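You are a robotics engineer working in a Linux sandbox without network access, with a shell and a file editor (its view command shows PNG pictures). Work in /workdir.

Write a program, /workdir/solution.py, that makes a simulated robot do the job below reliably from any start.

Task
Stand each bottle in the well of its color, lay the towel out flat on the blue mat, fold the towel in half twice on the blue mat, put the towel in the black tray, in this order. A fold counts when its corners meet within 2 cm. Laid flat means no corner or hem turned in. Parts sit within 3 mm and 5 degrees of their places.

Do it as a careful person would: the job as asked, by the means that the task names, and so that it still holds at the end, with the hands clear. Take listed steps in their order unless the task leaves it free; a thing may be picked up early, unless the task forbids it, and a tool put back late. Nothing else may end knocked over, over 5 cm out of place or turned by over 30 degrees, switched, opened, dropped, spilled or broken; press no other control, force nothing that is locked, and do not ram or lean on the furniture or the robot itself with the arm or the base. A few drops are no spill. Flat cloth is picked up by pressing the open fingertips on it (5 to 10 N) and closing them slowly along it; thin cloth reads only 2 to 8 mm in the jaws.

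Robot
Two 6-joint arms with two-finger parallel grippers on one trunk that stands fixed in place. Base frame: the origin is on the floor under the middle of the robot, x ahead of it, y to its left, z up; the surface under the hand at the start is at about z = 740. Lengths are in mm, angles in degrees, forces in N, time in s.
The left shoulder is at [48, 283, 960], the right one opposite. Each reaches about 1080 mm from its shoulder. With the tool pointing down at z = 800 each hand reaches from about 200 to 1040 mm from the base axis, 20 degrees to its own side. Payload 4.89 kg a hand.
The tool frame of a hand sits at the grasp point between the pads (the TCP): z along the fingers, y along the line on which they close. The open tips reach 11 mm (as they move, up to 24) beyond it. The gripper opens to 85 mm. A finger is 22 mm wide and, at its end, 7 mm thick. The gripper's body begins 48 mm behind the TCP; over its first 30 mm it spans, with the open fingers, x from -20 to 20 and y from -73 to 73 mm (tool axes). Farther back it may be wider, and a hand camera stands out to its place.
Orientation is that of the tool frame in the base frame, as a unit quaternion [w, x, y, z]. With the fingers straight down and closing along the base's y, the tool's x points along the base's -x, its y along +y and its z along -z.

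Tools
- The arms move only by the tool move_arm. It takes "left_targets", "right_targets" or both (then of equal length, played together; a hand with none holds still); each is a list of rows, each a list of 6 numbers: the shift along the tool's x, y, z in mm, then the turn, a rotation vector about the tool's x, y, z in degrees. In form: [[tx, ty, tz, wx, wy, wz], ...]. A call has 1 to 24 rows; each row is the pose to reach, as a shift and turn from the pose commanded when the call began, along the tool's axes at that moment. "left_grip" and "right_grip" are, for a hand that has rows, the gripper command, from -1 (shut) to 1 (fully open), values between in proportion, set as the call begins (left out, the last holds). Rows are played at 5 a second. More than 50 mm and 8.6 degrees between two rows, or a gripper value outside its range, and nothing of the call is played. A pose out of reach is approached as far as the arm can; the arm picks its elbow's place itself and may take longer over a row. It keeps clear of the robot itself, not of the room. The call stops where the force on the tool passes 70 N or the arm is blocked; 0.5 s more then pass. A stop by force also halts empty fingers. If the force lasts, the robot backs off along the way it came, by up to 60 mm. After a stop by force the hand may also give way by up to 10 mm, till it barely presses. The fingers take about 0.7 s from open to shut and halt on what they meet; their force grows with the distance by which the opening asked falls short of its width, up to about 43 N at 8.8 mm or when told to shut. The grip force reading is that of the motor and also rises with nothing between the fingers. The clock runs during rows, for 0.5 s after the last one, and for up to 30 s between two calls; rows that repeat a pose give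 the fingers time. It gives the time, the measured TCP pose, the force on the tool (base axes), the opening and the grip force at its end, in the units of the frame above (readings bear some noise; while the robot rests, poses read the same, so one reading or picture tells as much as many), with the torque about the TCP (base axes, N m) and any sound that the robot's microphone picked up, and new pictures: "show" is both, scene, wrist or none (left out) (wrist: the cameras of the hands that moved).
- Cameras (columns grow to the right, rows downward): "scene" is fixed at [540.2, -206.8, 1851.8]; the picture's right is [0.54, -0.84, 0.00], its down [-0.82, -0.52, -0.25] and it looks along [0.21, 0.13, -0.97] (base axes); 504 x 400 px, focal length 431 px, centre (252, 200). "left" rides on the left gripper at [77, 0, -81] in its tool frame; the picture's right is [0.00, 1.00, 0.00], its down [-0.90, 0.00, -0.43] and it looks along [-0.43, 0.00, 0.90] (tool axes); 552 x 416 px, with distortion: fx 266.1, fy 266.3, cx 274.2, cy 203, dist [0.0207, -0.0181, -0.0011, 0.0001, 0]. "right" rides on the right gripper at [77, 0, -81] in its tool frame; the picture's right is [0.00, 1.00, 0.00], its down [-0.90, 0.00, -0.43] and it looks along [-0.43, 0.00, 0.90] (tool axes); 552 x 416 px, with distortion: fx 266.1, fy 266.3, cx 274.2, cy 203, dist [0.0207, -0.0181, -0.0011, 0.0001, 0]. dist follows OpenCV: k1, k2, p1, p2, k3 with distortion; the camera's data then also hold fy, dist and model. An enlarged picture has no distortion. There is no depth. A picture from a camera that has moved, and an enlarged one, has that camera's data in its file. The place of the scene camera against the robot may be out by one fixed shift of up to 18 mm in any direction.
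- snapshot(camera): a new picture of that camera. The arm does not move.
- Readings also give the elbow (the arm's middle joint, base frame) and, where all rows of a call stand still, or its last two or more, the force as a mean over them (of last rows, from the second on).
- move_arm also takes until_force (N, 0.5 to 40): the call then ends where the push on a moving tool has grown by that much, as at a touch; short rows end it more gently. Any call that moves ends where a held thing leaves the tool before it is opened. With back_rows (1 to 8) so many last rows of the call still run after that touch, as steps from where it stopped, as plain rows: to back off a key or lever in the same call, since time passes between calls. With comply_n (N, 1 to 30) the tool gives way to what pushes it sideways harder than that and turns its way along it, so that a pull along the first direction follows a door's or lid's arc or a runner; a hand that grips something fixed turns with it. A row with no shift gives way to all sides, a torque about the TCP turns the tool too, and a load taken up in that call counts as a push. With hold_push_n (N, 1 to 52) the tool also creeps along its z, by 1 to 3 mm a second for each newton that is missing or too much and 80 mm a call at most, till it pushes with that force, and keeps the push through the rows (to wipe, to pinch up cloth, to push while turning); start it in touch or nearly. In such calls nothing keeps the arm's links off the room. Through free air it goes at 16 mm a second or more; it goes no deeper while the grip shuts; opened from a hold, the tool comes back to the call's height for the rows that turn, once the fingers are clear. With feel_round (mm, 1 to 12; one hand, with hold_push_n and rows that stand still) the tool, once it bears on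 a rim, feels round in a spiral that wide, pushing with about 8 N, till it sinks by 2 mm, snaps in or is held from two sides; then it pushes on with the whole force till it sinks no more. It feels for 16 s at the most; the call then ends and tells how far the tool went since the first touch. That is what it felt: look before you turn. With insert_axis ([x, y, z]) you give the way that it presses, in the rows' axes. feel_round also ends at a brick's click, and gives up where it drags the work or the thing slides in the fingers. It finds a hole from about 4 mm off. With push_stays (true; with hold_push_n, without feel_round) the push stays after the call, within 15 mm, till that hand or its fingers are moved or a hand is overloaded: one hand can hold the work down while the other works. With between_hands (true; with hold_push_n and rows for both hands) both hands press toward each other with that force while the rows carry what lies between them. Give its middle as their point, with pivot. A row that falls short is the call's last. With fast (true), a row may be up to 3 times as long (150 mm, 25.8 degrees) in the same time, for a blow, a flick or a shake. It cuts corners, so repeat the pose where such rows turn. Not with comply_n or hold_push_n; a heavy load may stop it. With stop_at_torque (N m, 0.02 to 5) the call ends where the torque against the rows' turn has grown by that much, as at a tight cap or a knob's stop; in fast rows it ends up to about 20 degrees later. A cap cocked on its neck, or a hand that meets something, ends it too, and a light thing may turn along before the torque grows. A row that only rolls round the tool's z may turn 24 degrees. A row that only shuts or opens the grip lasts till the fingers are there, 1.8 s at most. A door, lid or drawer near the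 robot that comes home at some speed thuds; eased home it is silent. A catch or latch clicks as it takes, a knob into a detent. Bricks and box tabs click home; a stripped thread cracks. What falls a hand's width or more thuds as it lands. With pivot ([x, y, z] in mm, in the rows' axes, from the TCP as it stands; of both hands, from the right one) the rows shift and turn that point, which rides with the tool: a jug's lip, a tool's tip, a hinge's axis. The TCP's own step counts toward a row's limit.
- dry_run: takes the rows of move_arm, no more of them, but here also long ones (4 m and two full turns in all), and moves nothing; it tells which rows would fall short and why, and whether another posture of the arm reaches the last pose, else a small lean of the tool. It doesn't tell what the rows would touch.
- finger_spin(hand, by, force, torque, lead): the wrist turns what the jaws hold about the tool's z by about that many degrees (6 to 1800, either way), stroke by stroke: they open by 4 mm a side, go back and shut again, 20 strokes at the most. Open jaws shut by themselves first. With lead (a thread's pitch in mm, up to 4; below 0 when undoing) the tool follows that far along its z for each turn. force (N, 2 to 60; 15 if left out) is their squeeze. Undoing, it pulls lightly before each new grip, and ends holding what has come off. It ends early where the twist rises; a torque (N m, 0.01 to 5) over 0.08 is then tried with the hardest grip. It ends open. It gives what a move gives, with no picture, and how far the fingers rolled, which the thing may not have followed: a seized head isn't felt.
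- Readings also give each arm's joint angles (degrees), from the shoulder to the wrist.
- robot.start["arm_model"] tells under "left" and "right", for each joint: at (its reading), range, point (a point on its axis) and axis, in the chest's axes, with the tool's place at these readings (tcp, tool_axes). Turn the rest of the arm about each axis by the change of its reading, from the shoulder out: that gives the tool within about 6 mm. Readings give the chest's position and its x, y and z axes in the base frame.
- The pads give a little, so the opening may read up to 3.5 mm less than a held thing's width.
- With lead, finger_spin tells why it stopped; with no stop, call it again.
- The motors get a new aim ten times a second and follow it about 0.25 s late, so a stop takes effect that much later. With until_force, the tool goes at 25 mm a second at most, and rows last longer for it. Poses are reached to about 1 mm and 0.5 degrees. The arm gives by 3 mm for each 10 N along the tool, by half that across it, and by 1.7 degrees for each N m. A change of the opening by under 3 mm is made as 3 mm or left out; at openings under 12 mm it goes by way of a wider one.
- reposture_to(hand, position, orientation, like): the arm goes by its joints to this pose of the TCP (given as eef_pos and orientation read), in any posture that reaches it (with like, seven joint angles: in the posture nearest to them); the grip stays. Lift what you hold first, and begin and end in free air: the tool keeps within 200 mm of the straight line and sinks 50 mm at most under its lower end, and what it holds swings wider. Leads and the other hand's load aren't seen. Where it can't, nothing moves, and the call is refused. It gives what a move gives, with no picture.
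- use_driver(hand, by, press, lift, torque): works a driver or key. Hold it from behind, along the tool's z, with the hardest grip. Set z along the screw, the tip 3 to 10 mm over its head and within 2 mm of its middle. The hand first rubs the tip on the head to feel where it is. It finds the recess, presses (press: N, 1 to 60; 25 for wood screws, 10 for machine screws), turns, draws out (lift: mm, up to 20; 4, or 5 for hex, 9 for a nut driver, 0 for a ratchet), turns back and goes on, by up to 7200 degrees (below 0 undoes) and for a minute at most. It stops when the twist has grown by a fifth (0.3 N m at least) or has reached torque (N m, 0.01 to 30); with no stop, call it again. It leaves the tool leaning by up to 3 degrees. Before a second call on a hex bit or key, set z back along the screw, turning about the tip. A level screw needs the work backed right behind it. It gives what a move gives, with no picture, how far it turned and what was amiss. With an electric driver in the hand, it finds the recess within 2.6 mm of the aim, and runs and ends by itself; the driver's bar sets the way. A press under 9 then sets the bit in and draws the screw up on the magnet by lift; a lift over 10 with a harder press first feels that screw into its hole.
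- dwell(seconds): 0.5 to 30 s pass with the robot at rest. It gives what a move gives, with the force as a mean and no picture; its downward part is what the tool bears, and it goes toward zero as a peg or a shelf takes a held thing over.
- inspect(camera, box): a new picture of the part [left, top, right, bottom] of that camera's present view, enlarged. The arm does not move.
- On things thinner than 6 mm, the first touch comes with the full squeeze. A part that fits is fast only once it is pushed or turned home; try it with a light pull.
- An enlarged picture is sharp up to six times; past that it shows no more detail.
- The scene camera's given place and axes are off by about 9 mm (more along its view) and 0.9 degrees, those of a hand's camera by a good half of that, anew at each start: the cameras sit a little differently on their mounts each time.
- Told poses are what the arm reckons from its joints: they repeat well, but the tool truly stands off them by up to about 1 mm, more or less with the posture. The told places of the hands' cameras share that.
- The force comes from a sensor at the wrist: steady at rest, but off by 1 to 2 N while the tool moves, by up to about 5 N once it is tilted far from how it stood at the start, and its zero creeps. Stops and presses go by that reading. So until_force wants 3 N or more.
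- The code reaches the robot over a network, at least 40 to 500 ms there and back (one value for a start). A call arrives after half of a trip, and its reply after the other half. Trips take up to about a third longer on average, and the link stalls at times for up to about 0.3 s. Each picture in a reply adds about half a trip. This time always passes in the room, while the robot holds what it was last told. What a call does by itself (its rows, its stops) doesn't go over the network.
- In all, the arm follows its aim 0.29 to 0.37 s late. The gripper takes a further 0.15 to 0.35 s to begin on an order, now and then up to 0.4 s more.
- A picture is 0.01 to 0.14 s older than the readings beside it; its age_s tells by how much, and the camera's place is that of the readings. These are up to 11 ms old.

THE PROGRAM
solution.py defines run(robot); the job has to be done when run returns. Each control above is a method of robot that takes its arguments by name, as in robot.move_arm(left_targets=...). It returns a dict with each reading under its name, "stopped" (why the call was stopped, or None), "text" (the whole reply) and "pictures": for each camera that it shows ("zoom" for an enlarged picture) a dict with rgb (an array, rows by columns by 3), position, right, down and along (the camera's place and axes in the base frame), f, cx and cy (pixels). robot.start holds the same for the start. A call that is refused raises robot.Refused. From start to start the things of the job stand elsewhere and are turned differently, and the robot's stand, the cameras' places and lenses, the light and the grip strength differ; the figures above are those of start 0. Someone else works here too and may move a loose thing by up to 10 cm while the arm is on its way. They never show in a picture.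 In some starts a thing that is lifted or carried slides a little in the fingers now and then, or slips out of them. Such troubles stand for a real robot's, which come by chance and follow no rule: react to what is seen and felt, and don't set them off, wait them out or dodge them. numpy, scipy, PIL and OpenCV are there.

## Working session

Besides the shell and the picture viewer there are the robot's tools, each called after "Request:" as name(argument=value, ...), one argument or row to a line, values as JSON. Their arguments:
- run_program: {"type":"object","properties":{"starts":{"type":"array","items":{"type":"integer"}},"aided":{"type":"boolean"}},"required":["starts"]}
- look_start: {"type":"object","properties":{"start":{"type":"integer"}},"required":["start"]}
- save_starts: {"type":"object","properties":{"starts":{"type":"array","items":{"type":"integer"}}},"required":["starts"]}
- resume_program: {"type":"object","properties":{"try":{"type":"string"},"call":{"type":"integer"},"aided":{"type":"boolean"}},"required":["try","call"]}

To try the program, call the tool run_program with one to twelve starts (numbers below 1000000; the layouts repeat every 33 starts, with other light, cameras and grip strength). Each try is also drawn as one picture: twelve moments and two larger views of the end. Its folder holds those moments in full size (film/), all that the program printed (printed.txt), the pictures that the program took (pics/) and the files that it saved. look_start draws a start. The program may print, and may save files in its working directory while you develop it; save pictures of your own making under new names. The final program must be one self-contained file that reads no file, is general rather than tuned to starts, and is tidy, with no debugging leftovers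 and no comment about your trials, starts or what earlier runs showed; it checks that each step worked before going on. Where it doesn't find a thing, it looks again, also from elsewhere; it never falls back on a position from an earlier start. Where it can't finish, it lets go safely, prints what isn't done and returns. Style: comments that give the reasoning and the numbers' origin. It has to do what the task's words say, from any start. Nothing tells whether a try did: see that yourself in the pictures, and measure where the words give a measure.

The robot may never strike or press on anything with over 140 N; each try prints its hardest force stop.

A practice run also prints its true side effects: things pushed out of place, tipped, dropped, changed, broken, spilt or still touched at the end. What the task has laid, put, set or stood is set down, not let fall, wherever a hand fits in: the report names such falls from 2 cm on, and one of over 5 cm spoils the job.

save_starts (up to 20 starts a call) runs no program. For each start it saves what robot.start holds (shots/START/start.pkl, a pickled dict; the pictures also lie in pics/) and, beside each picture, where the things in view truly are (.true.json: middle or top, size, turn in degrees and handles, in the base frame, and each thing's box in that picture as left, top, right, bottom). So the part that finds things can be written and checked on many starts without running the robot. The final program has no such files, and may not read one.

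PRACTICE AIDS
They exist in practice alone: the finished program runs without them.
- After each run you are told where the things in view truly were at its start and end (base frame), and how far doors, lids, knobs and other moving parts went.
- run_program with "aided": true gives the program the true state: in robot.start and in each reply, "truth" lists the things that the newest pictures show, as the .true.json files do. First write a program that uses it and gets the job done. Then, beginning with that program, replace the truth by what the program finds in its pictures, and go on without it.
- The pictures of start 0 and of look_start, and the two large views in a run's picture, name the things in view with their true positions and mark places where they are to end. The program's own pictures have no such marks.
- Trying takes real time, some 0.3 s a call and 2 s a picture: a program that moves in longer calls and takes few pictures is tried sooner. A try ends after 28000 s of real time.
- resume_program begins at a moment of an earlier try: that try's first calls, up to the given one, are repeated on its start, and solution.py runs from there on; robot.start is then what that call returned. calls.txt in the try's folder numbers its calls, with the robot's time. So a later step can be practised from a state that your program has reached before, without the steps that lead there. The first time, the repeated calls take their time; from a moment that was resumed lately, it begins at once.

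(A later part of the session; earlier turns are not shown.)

```bash
cd /workdir/dev; cat parts/60_cloth.py parts/90_run.py
```

```text
# ---------------------------------------------------------------- handling cloth

class Spoiled(Exception):
    """The towel is not as the next move needs it: it has to be put down and looked at anew."""


def tip_pose(xy, z, yaw, tilt, width):
    """The hand with the middle of its fingertips over `xy` and their lowest edges at height z.
    It leans about the line on which the fingers close, so that both touch."""
    axes = tool_axes(yaw, tilt)
    return Pose(at_height(xy, z + FINGER_HALF * abs(axes[2, 0])) - tip_reach(width) * axes[:, 2], axes)


# Cloth buckles readily along its threads but badly on the bias. So a corner is pinched square to a
# hem: FLAP is left between that hem and the outer finger, END between the other and their middle.
PINCH, FLAP, END = 48.0, 9.0, 14.0
DEEP = FLAP + PINCH / 2
NEAR, ASIDE = -170.0, 12.0      # place of the flat towel's near hem from the mat's middle: away from the caddy


def edge_pose(xy, z, inward, tilt, width):
    """The same with the tips leaned `inward` and their lowest edges on `xy`."""
    return tip_pose(xy + inward * FINGER_HALF * np.cos(np.radians(tilt)), z, heading(inward), tilt, width)


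class Cloth:
    """Looking at the towel, and what the hands can do to it."""

    PUSH = 8.0     # the task advises 5 to 10 N for pinching up cloth

    def __init__(self, bench):
        self.bench, self.body = bench, bench.body
        self.holding = set()

    @property
    def mat(self):
        return self.bench.poses["mat"][:2]

    # ---- looking

    def allowed(self, xy):
        bench = self.bench
        on_table = (xy[..., 0] > bench.near_edge + 4) & (xy[..., 0] < self.mat[0] + MAT_SIZE[0] / 2 + 25)
        return (on_table | bench.inside("tray", TRAY_SIZE, xy, 40)) & ~bench.inside("caddy", CADDY_SIZE, xy, 15)

    def outline(self, view, about=None, margin=60.0, z=MAT_Z + 2 * LAYER):
        """The towel in a view: near the points `about`, or anywhere on the table."""
        if about is None:
            about = self.mat + [[-200, -600], [220, 650]]
        about = np.reshape(about, (-1, 2))
        return Outline(view, about.min(0) - margin, about.max(0) + margin, self.allowed, z)

    def look(self):
        """The whole towel, from the scene camera, or from a hand where that does not show it all."""
        self.bench.park([hand for hand in HANDS if hand not in self.holding], rest=1)
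        whole = self.body.view("scene")
        rough = self.outline(whole)
        about = rough.points if rough else self.mat + [[-200, -250], [200, 550]]
        frame = grid(*np.stack([about.min(0) - 40, about.max(0) + 40], 1))
        best = self.outline(self.body.close_up(whole, at_height(frame, MAT_Z)), about)
        if not self.holding and not (best and best.open_share() > 0.9 and best.centre[1] < self.mat[1] + 250):
            best = self.look_closer(best)
        if not best:
            raise Spoiled("the towel was not found")
        noted(best)  #DEV
        return best

    def look_closer(self, best):
        for spot in ([best.centre] if best else []) + [self.mat + [0, y] for y in (0, 380, -380)]:
            hand = "left" if spot[1] > self.mat[1] - 100 else "right"
            self.bench.park([other for other in HANDS if other != hand])
            outline = self.outline(self.bench.look_from({hand: (spot[0] + 10, spot[1], 1060, 0)})[hand])
            if outline and (outline.open_share() > 0.9 or not best or outline.area > best.area):
                best = outline
            if best and best.open_share() > 0.8:
                break
        return best

    def corner_seen(self, hand, corner, within):
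        """A corner as the hand's camera shows it now, or None."""
        outline = self.outline(self.body.view(hand), corner.point + 30 * corner.inward, 100)
        near = [c for c in outline.corners if dist(c.point, corner.point) < within and c.inward @ corner.inward > 0.7]
        seen = min(near, key=lambda c: dist(c.point, corner.point) - 20 * c.score, default=None)
        log("near look", hand, corner.point, corner.score, "->", seen and (seen.point, round(seen.angle), round(seen.score, 2)))  #DEV
        return seen

    def confirm(self, hand, points):
        """Makes sure, just before the fingers go to it, that the outline still runs through these points."""
        outline = self.outline(self.body.view(hand), points, 100)
        gaps = [np.linalg.norm(outline.points - point, axis=1).min() if outline else np.inf for point in points]
        log("confirm", np.array(gaps))  #DEV
        if max(gaps) > 18:
            raise Spoiled("the towel has been moved")

    def overhangs(self, outline):
        return np.sum(outline.points[:, 0] < self.bench.near_edge + 12) > 150

    # ---- planning

    def fits(self, hand, pose, width):
        """Gap round the hand at this pose; negative if it cannot come down there."""
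        arm = self.body.arms[hand]
        if not (arm.reaches(pose) and arm.reaches(pose.backed(70))):
            return -1.0
        return self.bench.clearance(pose.point + hand_points(width) @ pose.axes.T)

    def best_touch(self, hand, options, width):
        """The best pose for pressing the fingertips on the cloth, and its option; None if there is
        none. An option is a spot, a yaw, a cost, and the turn that the roll joint must have left."""
        best, best_cost = None, np.inf
        for option, tilt in itertools.product(options, (0, 12, -12, 24, -24, 36, -36)):
            xy, yaw, cost, turn = option[:4]
            pose = tip_pose(xy, float(self.bench.surface_z(xy)) + LAYER, yaw, tilt, width)
            room = self.fits(hand, pose, width) if cost + abs(tilt) < best_cost else -1.0
            if room > 5:
                roll = self.body.arms[hand].posture(pose)[3]
                total = cost + abs(tilt) + 4 * max(0, 20 - room) + 4 * max(0, abs(roll - turn) - 130) + abs(roll) / 20
                if total < best_cost:
                    best, best_cost = (pose, option), total
        return best

    def touch_pose(self, hand, xy, width):
        """A pose for pressing on this spot at any yaw, or None."""
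        best = self.best_touch(hand, [(xy, yaw, 0, 0) for yaw in range(-150, 180, 30)], width)
        return best and best[0]

    # ---- doing

    def approach(self, poses, width, look=True, above=70):
        """Brings the fingers above these poses, from where the cameras show what they will meet."""
        if self.bench.travel({hand: pose.backed(above) for hand, pose in poses.items()}, height=920.0,
                             widths=dict.fromkeys(poses, width), rest=1, show="wrist" if look else None):
            raise Spoiled("the hand did not get to the towel")

    def press(self, hands, push):
        """Lets the fingertips creep down till they all press with about this force."""
        for _ in range(5):
            self.body.stay(hands, rows=4, hold_push_n=push)
            if all(-self.body.force(hand) @ self.body.pose(hand).axes[:, 2] > 0.7 * push for hand in hands):
                return
        raise Spoiled("the fingers found nothing to press on")

    def touch(self, poses, push):
        """Comes down along the fingers, which leaves the cloth where it is, and presses."""
        if self.body.move({hand: [pose.backed(by) for by in (55, 15, 2)] for hand, pose in poses.items()}, step=20, rest=1):
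            raise Spoiled("the hand was stopped on its way down")
        self.press(list(poses), push)

    def pinch(self, poses, width):
        """Closes the pressing fingers bit by bit: they go no deeper while they shut, yet their
        tips move out by up to 6 mm, and the push has to follow."""
        self.touch(poses, self.PUSH)
        self.holding |= set(poses)
        for opening in np.linspace(width, 0, int(np.ceil(width / 14)) + 1)[1:]:
            self.body.stay(list(poses), hold_push_n=self.PUSH, widths=dict.fromkeys(poses, opening))
        self.check_hold("the fingers closed on nothing")

    def check_hold(self, otherwise, least=0.7):
        """A pinch of cloth reads 1.2 mm or more; empty fingers read none."""
        if min(self.body.width(hand) for hand in self.holding) < least:
            raise Spoiled(otherwise)

    def carry(self, paths, **options):
        """Moves with the towel in hand, and makes sure that it is still there."""
        stopped = self.body.move(paths, **options)
        if stopped and "until_force" not in options:
            raise Spoiled(stopped)
        self.check_hold("the towel slipped from the fingers")
        return stopped

    def span(self):
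        return dist(*(self.body.pose(hand).tip for hand in HANDS))

    def pull_taut(self, apart):
        """Draws the hands toward these poses till the towel pulls. Returns their distance, less the
        8 mm that they run on while the stop takes effect."""
        taut = self.carry(apart, step=4, until_force=3.5)
        log("span", self.span() - 8, taut)  #DEV
        if not taut:
            raise Spoiled("the towel never came taut")
        return self.span() - 8

    def let_go(self, hands, width=45.0):
        self.body.stay(hands, rows=2, widths=dict.fromkeys(hands, width))
        self.withdraw(hands)

    def release(self, hands, outward, width, then=()):
        """Lets go of an edge that has been laid down. The hands move `outward` as they open, so
        that the inner fingers stay put and don't rub the top layer. They may `then` go on through
        stations (way outward, height) to tip over what they held."""
        held = {hand: self.body.pose(hand) for hand in hands}
        self.body.move({hand: pose.shifted(at_height((width / 2 - 8) * outward, 3.0)) for hand, pose in held.items()},
                       step=6, rest=2, widths=dict.fromkeys(hands, width))
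        peek(self.body, "opened")  #DEV
        if then:
            self.body.move({hand: [self.body.arms[hand].nearest(pose.shifted(at_height(-way * outward, MAT_Z + z - pose.tip[2]))) for way, z in then]
                            for hand, pose in held.items()}, step=8)
        self.withdraw(hands)

    def withdraw(self, hands, **options):
        self.holding -= set(hands)
        self.body.move({hand: [self.body.pose(hand).backed(by) for by in (30, 70)] for hand in hands}, step=20, **options)

    def wipe(self, strokes, push, step=4.0):
        """Presses the fingertips on the cloth and drags its top layer along: hand -> (pose, shift)."""
        self.touch({hand: pose for hand, (pose, _) in strokes.items()}, push)
        self.body.move({hand: self.body.pose(hand).shifted(at_height(shift, 0.0)) for hand, (_, shift) in strokes.items()},
                       step=step, rest=1, hold_push_n=push, until_force=25.0)
        self.body.move({hand: self.body.pose(hand).shifted(15 * UP) for hand in strokes}, step=10)

    def shifted_tips(self, shift):
        """The holding hands with their fingertips shifted alike."""
        poses = {hand: self.body.pose(hand) for hand in HANDS if hand in self.holding}
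        return {hand: self.body.arms[hand].leaning(pose.tip + shift, self.body.arms[hand].coordinates(pose)[6])
                for hand, pose in poses.items()}

    def put_down(self, on_mat=False):
        """Lets down whatever the hands may still hold, and frees them. The opening does not
        prove a hand empty, so none opens before it is down."""
        hands = [hand for hand in HANDS if hand in self.holding]
        if not hands:
            return
        tips = np.array([self.body.pose(hand).tip for hand in hands])
        middle, below = tips.mean(0), at_height(tips, MAT_Z + 20)
        if on_mat or middle[2] > MAT_Z + 150 or self.bench.clearance(below) < 45 or below[:, 0].min() < self.bench.near_edge + 30:
            self.bench.park([hand for hand in HANDS if hand not in hands])
            high = max(middle[2], 1000.0 if len(hands) == 2 else 1150.0)    # from one hand it hangs longer
            way = [at_height(middle, high), at_height(self.mat + [40, 100], high), at_height(self.mat + [-90, 100], MAT_Z + 20)]
        else:
            way = [at_height(middle, min(middle[2], MAT_Z + 20))]
        for point in way:       # one call each, as a call ends where the towel leaves a hand
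            for _ in range(2):
                now = np.mean([self.body.pose(hand).tip for hand in hands], axis=0)
                if dist(now, point) > 8:
                    self.body.move(self.shifted_tips(point - now), step=30)
        self.let_go(hands)
# ---------------------------------------------------------------- the whole job

class TowelJob:
    """Looks at the towel before every move and does the next step only if the last one shows as
    done. Whatever goes wrong, it starts over by laying the towel flat."""

    ROUNDS = 70

    def __init__(self, bench):
        self.cloth = cloth = Cloth(bench)
        self.spreader, self.smoother, self.packer = Spreader(cloth), Smoother(cloth), Packer(cloth)
        first, second = FirstFold(cloth), SecondFold(cloth)
        # Each step: its name, what the towel has to look like before it, and its move.
        self.steps = [("fold the towel in half", self.smoother.is_flat, first.run),
                      ("fold it a second time", first.is_done, second.run),
                      ("put it in the tray", second.is_done, self.packer.run)]
        self.next = 0       # the step that is due if the last move has worked
        self.undone = ["lay the towel flat"] + [name for name, _, _ in self.steps]
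        self.moves = []     # names of all moves begun

    def run(self):
        for _ in range(self.ROUNDS):
            try:
                if self.next == len(self.steps) and self.packer.is_done():
                    self.undone = []
                    return
                self.advance(self.cloth.look())
            except Spoiled as trouble:
                log("SPOILED", trouble)  #DEV
                if self.cloth.holding:
                    self.next = 0
                    self.cloth.put_down()
        raise GiveUp("too many tries")

    def repeats(self, name, times):
        return self.moves[-times:] == [name] * times

    def advance(self, outline):
        names = [name for name, _, _ in self.steps]
        for index in sorted({self.next % len(self.steps), 0}, reverse=True):
            name, is_ready, move = self.steps[index]
            if is_ready(outline) and not self.repeats(name, 3):
                self.next, self.undone, then = index, names[index:], index + 1
                break
        else:
            name, move = self.remedy(outline)
            self.next, self.undone, then = 0, ["lay the towel flat"] + names, 0
        log("== step", name, f"#{_CALLS[0]}")  #DEV
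        STEP_HOOK(self)  #DEV
        self.moves.append(name)
        move(outline)
        self.next = then

    def remedy(self, outline):
        """The mildest way to get the towel flat that its state allows, unless that has just failed twice."""
        if self.smoother.wants_drawing(outline) and not self.repeats("draw", 2):
            return "draw", self.smoother.draw_onto_mat
        since = list(itertools.takewhile(lambda name: name in ("draw", "lay"), reversed(self.moves)))
        if since.count("lay") < 2 and self.spreader.long_hem(outline):
            return "lay", self.spreader.lay_again
        return "open", self.spreader.open_heap


def finish_safely(bench, job):
    """Lets down whatever is held and takes the hands out of the way, as far as the robot allows."""
    for step in (job.cloth.put_down, bench.park):
        try:
            step()
        except bench.body.robot.Refused as refusal:
            print("A last move was refused:", refusal)


def run(robot):
    robot = Spy(robot)  #DEV
    bench = Bench(Body(robot))
    sorter, job = BottleSorter(bench), TowelJob(bench)
    try:
        bench.survey()
        sorter.run()
        dump_bench(bench)  #DEV
        log("== bottles done", bench.astray(), f"#{_CALLS[0]}")  #DEV
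        job.run()
        log("== all done", f"#{_CALLS[0]}")  #DEV
        sorter.run()
    except (GiveUp, robot.Refused) as trouble:
        print("Giving up:", trouble)
    finish_safely(bench, job)
    missing = [f"stand the {COLOR_NAMES[color]} bottle in its well" for color in bench.astray()] + job.undone
    print("Not done: " + "; ".join(missing) if missing else "All done.")
```

```bash
cd /workdir/dev; cat parts/70_spread.py
```

```text
# ---------------------------------------------------------------- step 2: opening the towel out

class Spreader:
    """Gravity sorts the towel out. Hung from one corner, its lowest point is the opposite one;
    stretched between those two and laid down, it shows the other two; and hung from the ends of
    a long hem, it can be laid open. How far the hands get apart tells which corners they hold."""

    INSET = 33.0        # of the pinch on a tip of the heap
    HANG_Z = 1045.0     # the towel then hangs just clear of the table

    def __init__(self, cloth):
        self.cloth, self.bench, self.body = cloth, cloth.bench, cloth.body
        self.yaws = {}      # at which each hand's corner points to the other hand
        self.used = {}      # how much of the long hem each hand's pinch takes up
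        self.failed = []    # tips that could not be got hold of since the towel last moved

    # ---- corners

    def grip(self, hand, corner):
        """Square to a hem if it is a clean corner, else across the tip, or askew where room or reach
        want it. Returns the pose, and the option with the length of hem that it uses; or None."""
        ways = [(self.INSET * corner.inward, heading(corner.inward) + skew, 40 + abs(skew), corner.inward, 40.0)
                for skew in around(45, 15)]
        if corner.score > 0.5:
            ways += [(END * corner.hem + DEEP * corner.short_hem, heading(corner.hem), 0, corner.hem, END),
                     (END * corner.short_hem + DEEP * corner.hem, heading(corner.short_hem), 10, corner.hem, FLAP + PINCH)]
        options = [(corner.point + offset, yaw + flip, cost, wrap(-90 * SIDE[hand] - heading(body)), used)
                   for offset, yaw, cost, body, used in ways for flip in (0, 180)]
        return self.cloth.best_touch(hand, sorted(options, key=lambda option: option[2]), PINCH)

    def long_hem(self, outline):
        """Two of the towel's own corners whose long hems run toward each other, or None."""
        best, best_score = None, 0.5
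        for left, right in itertools.permutations(outline.corners, 2):
            line = right.point - left.point
            if (line[1] < 0 and 290 < np.linalg.norm(line) < 410 and left.across @ right.across > 0
                    and min(unit(line) @ left.hem, -unit(line) @ right.hem) > 0.75):
                score = min(left.score, right.score) * np.interp(np.linalg.norm(line), [290, 385], [0.6, 1.0])
                if score > best_score and self.grip("left", left) and self.grip("right", right):
                    best, best_score = {"left": left, "right": right}, score
        return best

    def take(self, corners):
        """Pinches a corner with each of these hands, after a near look at it."""
        self.failed += [corner.point for corner in corners.values()]
        grips = {hand: self.grip(hand, corner) for hand, corner in corners.items()}
        if not all(grips.values()):
            raise Spoiled("a corner is out of reach")
        self.cloth.approach({hand: pose for hand, (pose, _) in grips.items()}, PINCH)
        for hand, corner in corners.items():
            seen, spot = self.cloth.corner_seen(hand, corner, 25), grips[hand][1][0]
            if seen:
                grips[hand] = self.grip(hand, seen) or grips[hand]
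            elif not self.cloth.outline(self.body.view(hand), spot, 100).covers(spot):
                raise Spoiled("the towel has been moved")
            _, yaw, _, turn, self.used[hand] = grips[hand][1]
            self.yaws[hand] = yaw + turn
        self.cloth.pinch({hand: pose for hand, (pose, _) in grips.items()}, PINCH)

    def holding_at(self, hand, xy, z):
        return self.body.arms[hand].leaning(at_height(xy, z), self.yaws[hand])

    def spread_to(self, stations, span):
        """Ways for both hands, `span` apart along y, through stations (x, y from the mat's middle, z)."""
        return {hand: [self.holding_at(hand, self.cloth.mat + [x, y + SIDE[hand] * span / 2], z) for x, y, z in stations]
                for hand in HANDS}

    # ---- moves

    def open_heap(self, outline):
        """Starts from the likeliest corner that the left hand reaches."""
        def promise(corner):    # a tip that stands out from the heap is likely to lie in one layer
            tried = sum(dist(corner.point, point) < 25 for point in self.failed)
            return corner.score + dist(corner.point, outline.centre) / 300 - corner.angle / 400 - tried

        corner = next((c for c in sorted(outline.corners, key=promise, reverse=True) if self.grip("left", c)), None)
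        if corner is None:
            return self.fetch(outline)
        self.bench.park(["right"])
        for left_to_try in (3, 2, 1, 0):
            self.take({"left": corner})
            corner, length = self.draw_out()
            # Only from one corner to the opposite one is the towel this long.
            if length > 422 or not left_to_try:
                break
            self.cloth.let_go(["left"])
        self.take({"right": corner})
        self.lay_open()

    def lay_again(self, outline):
        self.take(self.long_hem(outline))
        self.lay_open()

    def draw_out(self):
        """The left hand hangs the towel up and lays it out along y, drawing it 25 mm farther than
        it can be long, so that the end lies flat. Returns that end and its distance."""
        start = np.array([self.cloth.mat[0] - 45, max(self.cloth.mat[1] - 60, -120)])
        lift = [self.cloth.shifted_tips(by * UP)["left"] for by in (40, 200)]
        self.cloth.carry({"left": lift + [self.holding_at("left", start + [0, y], 1190) for y in (250, 0)]}, step=35, rest=3)
        self.cloth.carry({"left": [self.holding_at("left", start + [0, y], z)
                                   for y, z in ((15, 1140), (230, 880), (400, 785), (480, 762))]}, step=30)
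        self.failed = []
        outline, tip = self.cloth.look(), self.body.pose("left").tip[:2]
        ends = [corner for corner in outline.corners if corner.point[1] < tip[1] - 150]
        if not ends:
            raise Spoiled("the towel did not hang out")
        end = max(ends, key=lambda corner: dist(corner.point, tip) + 40 * corner.score)
        log("drawn", round(dist(end.point, tip)), round(end.score, 2))  #DEV
        return end, dist(end.point, tip)

    def fetch(self, outline):
        """The right hand brings a towel that lies beyond the left one's reach back to the mat."""
        self.bench.park(["left"])
        pose = self.cloth.touch_pose("right", outline.points.mean(0), PINCH)
        if not pose:
            raise GiveUp("the towel lies out of reach")
        self.cloth.approach({"right": pose}, PINCH, look=False)
        self.cloth.pinch({"right": pose}, PINCH)
        self.cloth.put_down(on_mat=True)

    def lay_open(self):
        """Changes corners till the hands hold a long hem, and lays the towel down from it."""
        for _ in range(3):
            span = self.stretch()
            log("expected", TOWEL_SIZE[1] - sum(self.used.values()))  #DEV
            if abs(span + sum(self.used.values()) - TOWEL_SIZE[1]) < 32:
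                return self.lay_over_edge(span)
            self.change_corner(span)
        raise Spoiled("no long hem was got hold of")

    def lay_over_edge(self, span):
        """The free hem meets the mat first, and the hands draw toward the robot, some 70 mm farther
        than the towel hangs, which drags it smooth. On the table the pinches would leave the held
        hem pleated or tucked under; so it is let go past the near edge, where it hangs straight."""
        edge = self.bench.near_edge - self.cloth.mat[0]
        way = self.spread_to([(edge + x, ASIDE, z) for x, z in (
            (300, self.HANG_Z), (300, 1000), (285, 965), (120, 820), (40, 775), (-25, 760))], span)
        self.cloth.carry({hand: path[:1] for hand, path in way.items()}, step=30, rest=4)
        self.cloth.carry({hand: path[1:] for hand, path in way.items()}, step=24)
        self.cloth.let_go(HANDS, 30.0)

    def stretch(self):
        """Lifts the towel and draws the hands apart till it pulls. Returns their distance."""
        middle = [(-40, 70, self.HANG_Z)]
        # Rising by different ways, the hands must not get farther apart than they are.
        lift, up = self.cloth.shifted_tips(110 * UP), self.spread_to(middle, min(self.cloth.span() - 25, 380))
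        self.cloth.carry({hand: [lift[hand], *up[hand]] for hand in HANDS}, step=30, rest=2)
        return self.cloth.pull_taut(self.spread_to(middle, 520))

    def change_corner(self, span):
        """Lays the towel down toward the robot, so that its free corners trail. The long hem of
        each runs to one of the hands: that hand holds on, and the other takes the corner.
        The corner of the upper layer is best, as the lower one would twist the towel."""
        self.cloth.carry(self.spread_to([(65, 90, 1000), (55, 90, 940), (-70, 90, 810), (-150, 90, 758)], span), step=25)
        outline, choices = self.cloth.look(), []
        for corner, (keeper, taker) in itertools.product(outline.corners, (HANDS, HANDS[::-1])):
            line = self.body.pose(keeper).tip[:2] - corner.point
            length = np.linalg.norm(line)
            if corner.score > 0.35 and 270 < length < 410 and unit(line) @ corner.hem > 0.7 and self.grip(taker, corner):
                choices.append((corner.score + outline.stripe_runs_on(corner) - abs(length - 355) / 100, taker, corner))
        log("choices", [(round(c[0], 2), c[1], c[2].point) for c in choices])  #DEV
        if not choices:
            raise Spoiled("no free corner shows")
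        _, taker, corner = max(choices, key=lambda choice: choice[0])
        self.cloth.let_go([taker])
        self.take({taker: corner})
```

```bash
cd /workdir/dev; cat parts/75_hem.py parts/80_fold.py
```

```text
# ---------------------------------------------------------------- judging and finishing the flat towel

class Smoother:
    """Tells whether the towel lies flat, and draws it from the table's edge onto the mat."""

    def __init__(self, cloth):
        self.cloth, self.bench, self.body = cloth, cloth.bench, cloth.body

    @staticmethod
    def sides(corners):
        """Lengths of the right, far, left and near side, less what they are on a flat towel."""
        return np.array([dist(corners[k].point, corners[(k + 1) % 4].point) - TOWEL_SIZE[k % 2] for k in range(4)])

    def is_open(self, outline):
        """All four corners show, and it lies on the mat: the rest can be wiped out."""
        corners = outline.four_corners()
        return (min(corner.score for corner in corners) > 0.5 and outline.area > 0.85 * TOWEL_SIZE.prod()
                and (np.abs(self.sides(corners)) < 40).all() and abs(outline.box()[0][2]) < 12
                and self.bench.inside("mat", MAT_SIZE, outline.points).all())

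    def is_flat(self, outline):
        """A corner or hem that is turned in takes away a sharp, striped corner or at least 15 mm
        of the towel's length or breadth. A smooth one measures 98 % of its area."""
        corners = outline.four_corners()
        return (self.is_open(outline) and min(corner.score for corner in corners) > 0.7
                and self.sides(corners).min() > -10 and (outline.extents() - TOWEL_SIZE).min() > -14
                and outline.area > 0.96 * TOWEL_SIZE.prod())

    def wants_drawing(self, outline):
        """It lies open, but still partly between the mat and the robot."""
        near = outline.points[:, 0].min() < self.cloth.mat[0] - MAT_SIZE[0] / 2
        return outline.box()[1][1] > 0.75 * TOWEL_SIZE[1] and (
            self.cloth.overhangs(outline) or near and outline.area > 0.93 * TOWEL_SIZE.prod())

    def draw_onto_mat(self, outline):
        """Presses the shut fingertips on the two far corners and slides them to their places. The
        fingers hold the cloth better than the mat does, and the rest of the towel trails behind."""
        _, far_right, far_left, _ = outline.four_corners()
        half = dist(far_left.point, far_right.point) / 2
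        poses, shifts = {}, {}
        for hand, corner in (("left", far_left), ("right", far_right)):
            goal = self.cloth.mat + [NEAR + TOWEL_SIZE[0], ASIDE + SIDE[hand] * (half + 2)]
            shifts[hand] = goal - corner.point
            best = self.cloth.best_touch(hand, [(goal - [16, SIDE[hand] * 24], yaw, 0, 0) for yaw in around(30, 30)], 0.0)
            if not best:
                raise Spoiled("the far hem is out of reach")
            poses[hand] = best[0].shifted(at_height(-shifts[hand], 0.0))
        log("wipe", shifts)  #DEV
        self.cloth.approach(poses, 0.0)
        for hand, corner in (("left", far_left), ("right", far_right)):
            if not self.cloth.outline(self.body.view(hand), poses[hand].tip[:2], 100).covers(poses[hand].tip[:2]):
                raise Spoiled("the towel has been moved")
        self.cloth.wipe({hand: (poses[hand], shifts[hand]) for hand in HANDS}, self.cloth.PUSH, step=7)
# ---------------------------------------------------------------- step 3: the two folds

AHEAD, LEFTWARD = np.eye(2)


def fills(outline, size, under, over, turn=0.0):
    """Whether the outline is a full rectangle of about this size."""
    excess = outline.extents(turn) - size
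    log("fills", excess.min(0), np.median(excess, 0), excess.max(0), outline.box(turn)[1] - size, round(outline.area / np.prod(size), 3))  #DEV
    return bool((excess > -np.array(under)).all() and (excess < over).all() and outline.area > 0.88 * np.prod(size))


class FirstFold:
    """Pinched up at both ends of its short middle line and lifted, the towel hangs in two equal
    halves, and is laid down like a sheet. Its corners are never touched. It is laid so that its
    near end juts out over the table's edge, where the fingers can take both layers by their faces."""

    JUT = 18.0          # twice as much droops and doubles up in the fingers
    NEAR_INSET, FAR_INSET = 7.0, 22.0     # of the leaning fingers' lowest edges, their near ones
    BIAS = 6.0          # toward the upper half, which gains twice that when the pinches open

    def __init__(self, cloth):
        self.cloth, self.bench, self.body = cloth, cloth.bench, cloth.body

    def is_done(self, outline):
        on_table = TOWEL_SIZE[0] - self.JUT - 4
        return self.cloth.overhangs(outline) and fills(outline, np.array([on_table, TOWEL_SIZE[1] / 2]), (12, 16), (10, 12))

    def grips(self, near, far, tilt):
        along = unit(far - near)
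        spots = {"right": far - self.FAR_INSET * along, "left": near + self.NEAR_INSET * along}
        return {hand: edge_pose(spots[hand] - self.BIAS * left_of(along), MAT_Z + LAYER, along, tilt, PINCH) for hand in HANDS}

    def lean(self, near, far):
        """How far the right hand has to lean to reach the far hem. The left one leans as much,
        or the wrists would come too near each other."""
        for tilt in range(12, 50, 2):
            if all(self.cloth.fits(hand, pose, PINCH) > 5 for hand, pose in self.grips(near, far, tilt).items()):
                log("tilt", tilt)  #DEV
                return tilt
        raise Spoiled("the far hem is out of reach")

    def hem_middle(self, hand, middle, outward):
        """The middle of a long hem as this hand's camera shows it."""
        inner = middle - 35 * outward
        outline = self.cloth.outline(self.body.view(hand), inner, 260)
        sides = outline and [outline.side_at(inner, way * left_of(outward), 15) for way in (-1, 1)]
        hem = outline and [outline.side_at(inner + way * 70 * left_of(outward), outward, 25) for way in (-1, 1)]
        log("hem middle", hand, middle, sides, hem)  #DEV
        if outline and all(point is not None for point in sides + hem):
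            seen = np.mean(sides, 0) + outward * ((np.mean(hem, 0) - inner) @ outward)
            if dist(seen, middle) < 12:
                return seen
        raise Spoiled("the towel has been moved")

    def course(self, turn, stations):
        """The hands' ways when they turn the line between them back by `turn` and carry the near
        one through the stations (point, swing about that line). A hand that would fall short
        swings as much less or more as it takes."""
        poses = {hand: self.body.pose(hand) for hand in HANDS}
        near = poses["left"].tip
        square, paths = rotation(-turn * UP), {hand: [] for hand in HANDS}
        for (hand, pose), (point, wanted) in itertools.product(poses.items(), stations):
            tip = point + at_height(square @ (pose.tip - near), 0.0)
            options = [Pose.with_tip(tip, rotation([wanted + more, 0, 0]) @ square @ pose.axes) for more in sorted(around(50, 2), key=abs)]
            step = next((option for option in options if self.body.arms[hand].reaches(option)), None)
            if step is None:
                raise Spoiled("the fold is out of reach")
            paths[hand].append(step)
        log("swing", {h: [round(float(np.degrees(np.arcsin(p.axes[1, 2])))) for p in path] for h, path in paths.items()})  #DEV
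        return paths

    def place(self):
        """The y of the halved towel's middle: where both hands reach alike, yet on the mat, and so far
        from the bottles that the right hand's camera passes them in the second fold."""
        return float(np.clip(max(0.0, self.bench.poses["caddy"][1] + 320), *(self.cloth.mat[1] + np.array([-112, 112]))))

    def run(self, outline):
        near_right, far_right, far_left, near_left = (corner.point for corner in outline.four_corners())
        near, far = (near_right + near_left) / 2, (far_right + far_left) / 2
        self.cloth.approach(self.grips(near, far, self.lean(near, far)), PINCH, above=140)
        along = unit(far - near)
        near, far = self.hem_middle("left", near, -along), self.hem_middle("right", far, along)
        self.cloth.pinch(self.grips(near, far, self.lean(near, far)), PINCH)
        peek(self.body, "pinched")  #DEV

        # 176 mm hang down, and a draw of 235 mm to the left pulls the lower half taut.
        along, tip = unit(far - near), self.body.pose("left").tip
        x = self.bench.near_edge - self.JUT + (tip[:2] - near) @ along
        y = self.place() + TOWEL_SIZE[1] / 4 - 18
        stations = [(at_height(tip[:2] - 30 * AHEAD, MAT_Z + 110), 0)] + [
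            (np.array([x, y - back, MAT_Z + z]), swing) for back, z, swing in (
                (235, 215, 0), (222, 170, 0), (110, 75, -12), (45, 28, -12), (0, 13, -12))]
        paths = self.course(heading(along), stations)
        self.cloth.carry({hand: path[:2] for hand, path in paths.items()}, step=22, rest=4)
        peek(self.body, "hanging")  #DEV
        self.cloth.carry({hand: path[2:] for hand, path in paths.items()}, step=16, rest=1)
        peek(self.body, "down")  #DEV
        self.cloth.release(HANDS, LEFTWARD, 30.0, then=((-12, 20), (-36, 22)))


class SecondFold:
    """Both hands take the end that juts out, and carry it over to the far end."""

    PITCH = 72.0        # of the fingers from the vertical when they take the end
    TOE_IN = 16.0       # keeps the wrists apart
    INSET = 18.0        # of the fingers' middles from the sides
    HIGH, SHORT, WIDE = 14.0, 9.0, 60.0

    def __init__(self, cloth):
        self.cloth, self.bench, self.body = cloth, cloth.bench, cloth.body

    @staticmethod
    def is_done(outline):
        return fills(outline, TOWEL_SIZE / 2, (14, 18), (16, 14)) and abs(outline.box()[0][2]) < 20

    def pose(self, hand, tip, pitch):
        """With the camera on the outside. A hand that would fall short leans forward."""
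        for more in range(0, 30, 2):
            axes = rotation([0, 90 - pitch - more, 0]) @ rotation(-SIDE[hand] * self.TOE_IN * UP) @ tool_axes(-90 * SIDE[hand], 90, 0)
            pose = Pose.with_tip(np.array(tip, float), axes)
            if self.body.arms[hand].reaches(pose):
                break
        if more: log("lean", hand, pitch + more)  #DEV
        return pose

    def run(self, outline):
        edge, middle = self.bench.near_edge, outline.centre[1]
        ys = {hand: outline.side_at(np.array([edge + 25, middle]), SIDE[hand] * LEFTWARD)[1] - SIDE[hand] * self.INSET for hand in HANDS}
        far = {hand: outline.side_at(np.array([edge + 150, (2 * ys[hand] + middle) / 3]), AHEAD, 20)[0] for hand in HANDS}
        skew = np.mean([outline.side_at(np.array([far[hand] - 20, middle]), SIDE[hand] * LEFTWARD)[1] - ys[hand] for hand in HANDS])
        log("ys", ys, "far", far, "skew", skew)  #DEV

        def at_edge(*stations):
            return {hand: [self.pose(hand, (edge + x, ys[hand], TABLE_Z + z), pitch) for x, z, pitch in stations] for hand in HANDS}

        # The fingers reach 14 mm farther shut than open; they are to end 5 mm short of the table.
        self.bench.travel({hand: path[0] for hand, path in at_edge((-35, 90, 45)).items()}, height=900.0,
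                          widths=dict.fromkeys(HANDS, OPEN), rest=1, show="wrist")
        for hand in HANDS:
            self.cloth.confirm(hand, [[far[hand], ys[hand]], [edge + 25, ys[hand] + SIDE[hand] * self.INSET]])
        if self.body.move(at_edge((-27, -4, self.PITCH), (7, -4, self.PITCH)), step=15, rest=1):
            raise Spoiled("the hands did not get to the towel's end")
        self.body.move(at_edge((-1, 3, self.PITCH)), widths=dict.fromkeys(HANDS, 45.0))
        self.cloth.holding |= set(HANDS)
        self.body.move(at_edge((-5, 3, self.PITCH)), rest=3, widths=dict.fromkeys(HANDS, 0.0))
        peek(self.body, "gripped")  #DEV
        self.cloth.check_hold("the fingers did not get both layers", 1.5)

        def over(*stations):
            """Through stations given in arm's lengths from the middle line; the bend there takes up some cloth."""
            paths = {}
            for hand in HANDS:
                line = far[hand] - TOWEL_SIZE[0] / 2
                length = line - (edge - 5) - self.SHORT
                paths[hand] = [self.pose(hand, (line + share * length, ys[hand] + skew * (share + 1) / 2, MAT_Z + z), pitch)
                               for share, z, pitch in stations]
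            return paths

        self.cloth.carry(over((-0.88, 42, 50), (-0.5, 82, 25), (0, 98, 0), (0.5, 75, -10)), step=14)
        self.cloth.carry(over((0.85, 35, -10), (1, self.HIGH, -10)), step=10, rest=2)
        peek(self.body, "down")  #DEV
        self.cloth.release(HANDS, AHEAD, self.WIDE)
```

```bash
cd /workdir/dev; cat parts/85_tray.py parts/40_bench.py
```

```text
# ---------------------------------------------------------------- step 4: into the tray

class Packer:
    """Hung from one hand, the folded towel would droop and its layers fan out, and the left hand does
    not reach the tray. So it is towed like a sledge, by the corner where both folds meet. That is the
    towel's own middle: all layers are pulled alike, and the swept-back sides ride up over the rim.
    A towed sheet swings about a point behind the grip, as a trailer does about its axle, and the
    way is planned for that point."""

    INSET, DEPTH = 20.0, 18.0   # of the grip from the first fold and from the second
    WIDTH = DEPTH + 8
    SLOPE, PUSH = 10.0, 5.0     # the outer finger bears on the mat while the inner one rests on four layers
    TRAIL, LOW = 140.0, 35.0    # from the axle to the grip, and the grip's height, on the mat
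    RADIUS = 60.0               # in a tighter turn the inner side rolls under
    # In the tray (across: away from the robot; along: toward the mat). Towed by a corner, the towel
    # is 236 mm broad: its far side ends up just inside the rim, and its near side passes the caddy.
    AXLE, LAST_GRIP = np.array([-30.0, 68.0]), np.array([50.0, -86.0])

    def __init__(self, cloth):
        self.cloth, self.bench, self.body = cloth, cloth.bench, cloth.body

    def run(self, outline):
        self.bench.check_tray(self.body.view("scene"))
        self.run_in(self.turn_round(self.grip(outline)))

    def grip(self, outline):
        """Gathers up the corner. The hand follows its closing fingers so that the inner one stays
        put, or that would drag the top layer along. Returns the heading from the middle to the grip."""
        pose, _ = outline.box()
        inward = polar(pose[2])
        first_fold = outline.side_at(pose[:2] - 40 * inward, left_of(inward), 20)
        edge = outline.side_at(first_fold - self.INSET * left_of(inward), -inward, 12)
        axes = tool_axes(pose[2] + 90, self.SLOPE, pose[2])
        middle = at_height(edge + (self.DEPTH - self.WIDTH / 2) * inward, MAT_Z + 1 + (self.WIDTH / 2 + 7) * abs(axes[2, 1]))
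        grip = Pose(middle - tip_reach(self.WIDTH) * axes[:, 2], axes)
        if self.cloth.fits("right", grip, self.WIDTH) < 5:
            raise Spoiled("the folded towel is out of reach")
        self.cloth.approach({"right": grip}, self.WIDTH)
        self.cloth.confirm("right", [edge - 60 * left_of(inward), first_fold])
        self.cloth.touch({"right": grip}, self.PUSH)
        self.cloth.holding.add("right")
        start = self.body.pose("right")
        for opening in np.linspace(self.WIDTH, 0, 4)[1:]:
            aim = start.shifted(at_height(inward * (self.WIDTH - max(opening, 4)) / 2, 0.0))
            self.body.move({"right": aim.raised_to(self.body.pose("right").point[2])}, rest=1,
                           widths={"right": opening}, hold_push_n=self.PUSH)
        self.cloth.carry({"right": self.body.pose("right").shifted(10 * UP)}, step=6, rest=1)
        peek(self.body, f"scooped w{self.body.width('right')}")  #DEV
        return heading(self.body.pose("right").tip[:2] - pose[:2]) % 360

    def tow(self, direction, way, trail):
        """Leads the axle, `trail` behind the grip and now heading in `direction`, along a way of
        (point, heading, height of the grip over the table). The hand leans only as reach wants it."""
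        arm, path = self.body.arms["right"], []
        for axle, new, z in way:
            tip = at_height(axle + trail * polar(new), TABLE_Z + z)
            axes = rotation((new - direction) * UP) @ self.body.pose("right").axes
            outward = at_height(-left_of(unit((tip - arm.base)[:2])), 0.0)
            poses = [Pose.with_tip(tip, rotation(outward * lean) @ axes) for lean in range(0, 62, 2)]
            pose = next((pose for pose in poses if arm.reaches(pose)), arm.nearest(poses[-1]))
            if self.bench.clearance(pose.point + hand_points(5) @ pose.axes.T) < 3:
                raise Spoiled("there is no room to tow the towel")
            path.append(pose)
        self.cloth.carry({"right": path}, step=13, rest=1)

    def in_tray(self, point):
        x, y, turn = self.bench.poses["tray"]
        return placed(point, np.array([x, y, wrap(turn, 180)]))

    def turn_round(self, direction):
        """The corner points away from the tray, and the caddy bars the short way round. So the towel goes
        straight on and then clockwise round the mat's middle, till it heads for the tray."""
        centre = self.body.pose("right").tip[:2] - self.TRAIL * polar(direction) - self.RADIUS * left_of(polar(direction))
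        centre += max((self.cloth.mat[0] - centre[0]) / polar(direction)[0], 0.0) * polar(direction)
        ahead = self.in_tray(self.AXLE) - centre
        last = heading(ahead) - np.degrees(np.arcsin(self.RADIUS / np.linalg.norm(ahead))) + 4
        self.tow(direction, [(centre + self.RADIUS * left_of(polar(angle)), angle, self.LOW)
                             for angle in np.linspace(direction, last, 17)], self.TRAIL)
        peek(self.body, "turned")  #DEV
        return last

    def run_in(self, direction):
        """Up over the rim, and a last swing about the axle, which lays the towel square."""
        trail = dist(self.AXLE, self.LAST_GRIP)     # longer than before, as the rim lifts the front
        start = self.body.pose("right").tip[:2] - trail * polar(direction)
        self.bench.check_tray(self.body.view("scene"))
        axle, last_grip = self.in_tray(self.AXLE), self.in_tray(self.LAST_GRIP)
        run = heading(axle - start)
        log("direction", direction, run, heading(last_grip - axle), start, axle)  #DEV
        way = [(axle - rest * polar(run), run, z) for rest, z in
               ((min(330, 0.8 * dist(start, axle)), self.LOW), (250, 62), (110, 62), (0, 45))]
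        way += [(axle, run + share * (heading(last_grip - axle) - run), z) for share, z in
                ((0.25, 45), (0.5, 45), (0.7, 41), (0.85, 31), (1, 18))]
        self.tow(direction, way, trail)
        snap(self.body, "right", "in the tray")  #DEV
        self.cloth.release(["right"], polar(wrap(self.bench.poses["tray"][2], 180)), self.WIDTH)

    def is_done(self):
        """It lies within the rim and is about as large as before: no layer has slid out or flapped open."""
        tray = self.bench.poses["tray"]
        view = self.bench.look_from({"right": (tray[0] + 10, tray[1], 960, 0)})["right"]
        outline = self.cloth.outline(view, tray[:2], 220, z=TRAY_FLOOR_Z + 10)
        noted(outline)  #DEV
        log("inside", outline and [round(self.bench.inside("tray", TRAY_SIZE, outline.points, m).mean(), 2) for m in (0, 8, 16)])  #DEV
        return bool(outline and 0.19 < outline.area / TOWEL_SIZE.prod() < 0.29
                    and self.bench.inside("tray", TRAY_SIZE, outline.points, 8).mean() > 0.9)
# ---------------------------------------------------------------- the work place

class GiveUp(Exception):
    """A step cannot be finished; the text says why."""


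class Bench:
    """Where the mat, the caddy, the tray and the bottles are, and moves that keep clear of them."""

    TRAVEL_Z = 970.0    # a carried bottle then passes 38 mm over the tips of the others

    def __init__(self, body):
        self.body = body
        self.poses = {}
        self.bottles = {}
        self.near_edge = None

    # ---- getting about

    def route(self, hand, goal, height):
        """Up to `height`, across, and down to the goal."""
        arm, here = self.body.arms[hand], self.body.pose(hand)
        return [arm.nearest(here.raised_to(max(here.point[2], height))) if here.point[2] < height - 1 else here,
                arm.nearest(goal.raised_to(height)) if goal.point[2] < height - 1 else goal, goal]

    def travel(self, goals, height=TRAVEL_Z, **options):
        return self.body.move({hand: self.route(hand, goal, height) for hand, goal in goals.items()}, **options)

    @staticmethod
    def rest_pose(hand):
        """Beside the trunk, where the arm hides nothing of the table from the scene camera."""
        return Pose(np.array([470.0, 520.0 * SIDE[hand], 1000.0]), tool_axes(0))

    def park(self, hands=HANDS, **options):
        away = {hand: self.rest_pose(hand) for hand in hands
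                if dist(self.body.pose(hand).point, self.rest_pose(hand).point) > 20}
        if away:
            self.travel(away, **options)

    def look_from(self, spots, **options):
        """Pictures from the hands' cameras, the fingers pointing down at (x, y, z, yaw)."""
        goals = {hand: self.body.arms[hand].nearest(Pose(np.array(spot[:3], float), tool_axes(spot[3])))
                 for hand, spot in spots.items()}
        self.travel(goals, height=900.0, rest=2, show="wrist", widths=dict.fromkeys(spots, OPEN), **options)
        return {hand: self.body.view(hand) for hand in spots}

    def inside(self, name, size, points, margin=0.0):
        return (np.abs(local(points, self.poses[name])) < np.array(size) / 2 + margin).all(-1)

    def surface_z(self, points):
        """Height of what a thing would lie on."""
        z = np.where(self.inside("mat", MAT_SIZE, points), MAT_Z, TABLE_Z)
        return np.where(self.inside("tray", TRAY_SIZE, points), TRAY_FLOOR_Z, z)

    def clearance(self, points, skip=None):
        """Least distance of the points from the bottles (but one), the caddy and the instruction card,
        which leans back from about 30 mm behind the mat and ends short of the mat's right side."""
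        gaps = [bottle.distance(points).min() for color, bottle in self.bottles.items() if color != skip]
        beyond = np.c_[np.abs(local(points, self.poses["caddy"])) - CADDY_SIZE / 2, points[:, 2] - CADDY_Z]
        gaps.append(beyond.max(1).min())
        far, right = self.poses["mat"][:2] + [MAT_SIZE[0] / 2 + 30, -MAT_SIZE[1] / 2]
        gaps.append(np.maximum(far + 0.25 * (points[:, 2] - TABLE_Z) - points[:, 0], right - points[:, 1]).min())
        return min(gaps)

    # ---- the mat, the caddy and the tray

    def search(self, name, view, reach=None):
        """Finds a flat thing in a view, anywhere or near its last place: pose, score and sighting."""
        pattern = PATTERNS[name]
        step, turn = {"mat": (15, 6), "tray": (15, 10), "caddy": (12, 20)}[name]
        if reach is None:
            centres = grid(np.arange(600, 1040, step), np.arange(-750, 750, step))
            turns = np.arange(-90, pattern.period - 90, turn)
        else:
            centres = self.poses[name][:2] + grid(*[around(reach, step / 2)] * 2)
            turns = self.poses[name][2] + around(reach / 4, turn / 2) * (name != "mat")
        pose, score = pattern.search(view, centres, np.unique(turns))
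        pose, sighting = pattern.measure(view, pose)
        return pose, score, sighting

    def find(self, name):
        """Looks for a flat thing with the scene camera and then from the hands, till it is found."""
        for hand, y in ((None, 0), ("right", -380), ("right", -80), ("left", 250), (None, 0)):
            if hand is None:
                self.park(rest=2, show="scene")
                view = self.body.view("scene")
            else:
                self.park([other for other in HANDS if other != hand])
                view = self.look_from({hand: (780, y, 1080, 0)})[hand]
            pose, score, sighting = self.search(name, view)
            log("find", name, pose, score)  #DEV
            if score > 0.55:
                self.poses[name] = pose
                return view, name, sighting
        raise GiveUp(f"the {name} was not found")

    def survey(self):
        """Finds everything, and measures how the cameras sit: the wells leave a bottle about
        1 mm of play, while the cameras' given places are some 5 mm off. Seen from several
        sides and heights, the caddy and the mat only stay put with the right correction."""
        sightings = [self.find("mat"), self.find("caddy")]
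        tray_view = self.find("tray")[0]
        (mat_x, mat_y, _), (caddy_x, caddy_y, _) = self.poses["mat"], self.poses["caddy"]
        overhead = []
        for left, right in (((1080, 0), (1020, 0)), ((1000, -80), (910, -80)),
                            ((930, 10), (910, 0)), ((1000, 90), (910, 80))):
            views = self.look_from({"left": (mat_x - 60, max(mat_y + 110, caddy_y + 400), *left),
                                    "right": (caddy_x, caddy_y, *right)})
            overhead += views.values()
            for hand, name in (("left", "mat"), ("right", "caddy"), ("right", "mat")):
                _, score, sighting = self.search(name, views[hand], reach=45)
                if score > 0.35 and len(sighting[0]) > 25:
                    sightings.append((views[hand], name, sighting))
        self.calibrate(sightings)
        for view in overhead + [tray_view]:
            view.set_fix(self.body.fixes[view.camera])
        self.poses["tray"] = self.search("tray", tray_view, reach=60)[0]
        self.find_near_edge(sightings[0][0])
        self.find_bottles(COLOR_NAMES, overhead)

    def find_near_edge(self, view):
        """The x at which the table ends toward the robot; the mat's edge if that does not show."""
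        mat_x, mat_y, _ = self.poses["mat"]
        xs = mat_x - MAT_SIZE[0] / 2 - np.arange(0, 150, 2.0)
        points = at_height(grid(xs, mat_y + around(400, 20)), TABLE_Z)
        share = (view.label_at(points) == TABLE).reshape(len(xs), -1).mean(1)
        self.near_edge = xs[share >= 0.7 * share.max()].min()
        log("near edge", self.near_edge - mat_x)  #DEV

    def calibrate(self, sightings):
        """Fits the cameras' fixes. A sighting that fits badly (of a thing that was moved in
        between, say) is left out and the fit repeated."""
        poses = {name: self.poses[name] for name in ("mat", "caddy")}
        while True:
            fixes, found, misfits = fit_cameras(sightings, poses)
            log("calibrate", fixes, found, np.array(misfits) * 10)  #DEV
            if max(misfits) < 1.0 or len(sightings) <= 6:
                break
            sightings.pop(int(np.argmax(misfits)))
        self.body.fixes = fixes
        self.poses.update(found)

    def check_caddy(self, view):
        """Measures the caddy anew in a near view. False if it does not show there."""
        pattern = PATTERNS["caddy"]
        pose, sighting = pattern.measure(view, self.poses["caddy"])
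        if pattern.scores(view, pose[None])[0] < 0.4:
            pose, score, sighting = self.search("caddy", view, reach=120)
            if score < 0.4:
                return False
        log("caddy", pose, len(sighting[0]), pattern.scores(view, pose[None])[0], truth(self.body, "caddy"))  #DEV
        if len(sighting[0]) >= 40:
            self.move_caddy(pose)
        return True

    def move_caddy(self, pose):
        """Notes the caddy's new place; the bottles that stand in it go along."""
        for color, bottle in self.bottles.items():
            if self.in_well(bottle):
                self.bottles[color] = bottle._replace(foot=at_height(placed(WELLS[color], pose), bottle.foot[2]))
        self.poses["caddy"] = pose

    def check_tray(self, view):
        """Measures the tray anew, if enough of it shows."""
        pose, score, sighting = self.search("tray", view, reach=120)
        log("tray", self.poses["tray"], pose, score, len(sighting[0]), truth(self.body, "tray"))  #DEV
        if score > 0.5 and len(sighting[0]) > 40:
            self.poses["tray"] = pose

    def refind_caddy(self):
        old = self.poses["caddy"]
        self.find("caddy")
        new, self.poses["caddy"] = self.poses["caddy"], old
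        self.move_caddy(new)

    # ---- the bottles

    def at_home(self, color):
        return Bottle(color, at_height(placed(WELLS[color], self.poses["caddy"]), WELL_FLOOR_Z), UP)

    def in_well(self, bottle):
        return bottle.upright and dist(bottle.foot, self.at_home(bottle.color).foot) < 6

    def astray(self):
        return [color for color in COLOR_NAMES if color not in self.bottles or not self.in_well(self.bottles[color])]

    def check_wells(self):
        """Looks into the caddy from above and notes which bottles stand in their wells."""
        self.park(["left"])
        for again in (False, True):
            x, y, _ = self.poses["caddy"]
            view = self.look_from({"right": (x + 50, y, 1010, 0)})["right"]
            if self.check_caddy(view) or again:
                break
            self.refind_caddy()
        for color in COLOR_NAMES:
            if stands_there(view, self.at_home(color)):
                self.bottles[color] = self.at_home(color)
            elif color not in self.astray():
                del self.bottles[color]

    def free_places(self, centre=None, reach=130):
        """Points of the table's top, outside the caddy, where a bottle could be."""
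        if centre is None:
            xy = grid(np.arange(560, self.poses["mat"][0] + 260, 5), np.arange(-780, 780, 5))
        else:
            xy = centre[:2] + grid(*[around(reach, 4)] * 2)
        xy = xy[~self.inside("caddy", CADDY_SIZE, xy, 8)]
        return at_height(xy, self.surface_z(xy))

    def find_bottles(self, colors, views):
        """Finds bottles anywhere on the table. In one slanted view a standing bottle looks much
        like a lying one, so each candidate is judged by the three views that show it best."""
        places = self.free_places()
        for color in colors:
            found = [find_bottle(view, color, places, lying) for view in views for lying in (False, True)]
            best, best_score = None, 0.5
            for bottle, own_score in found:
                if own_score > 0.5:
                    scores = sorted(bottle_scores(view, color, bottle.foot[None], bottle.axis[None])[0] for view in views)
                    score = 0.9 * np.mean(scores[-3:]) + 0.1 * own_score
                    if score > best_score:
                        best, best_score = bottle, score
            log("bottle", COLOR_NAMES[color], best, best_score)  #DEV
            self.bottles.pop(color, None)
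            if best is not None:
                self.bottles[color] = best

    def recount_bottles(self):
        """Looks over the whole table for the bottles that are not in their wells."""
        self.check_wells()
        mat_x, mat_y, _ = self.poses["mat"]
        self.park(rest=2, show="scene")
        whole = self.body.view("scene")
        views = [self.body.close_up(whole, at_height(grid([560, 1080], [mat_y - 500, mat_y + 350]), TABLE_Z))]
        for shift in (0, 1):
            views += self.look_from({"left": (mat_x - 110 + 90 * shift, mat_y + 240 - 100 * shift, 1060, -30 * shift),
                                     "right": (mat_x - 20 - 90 * shift, mat_y - 200 - 100 * shift, 1060, 30 - 30 * shift)}).values()
        self.find_bottles(self.astray(), views)
```

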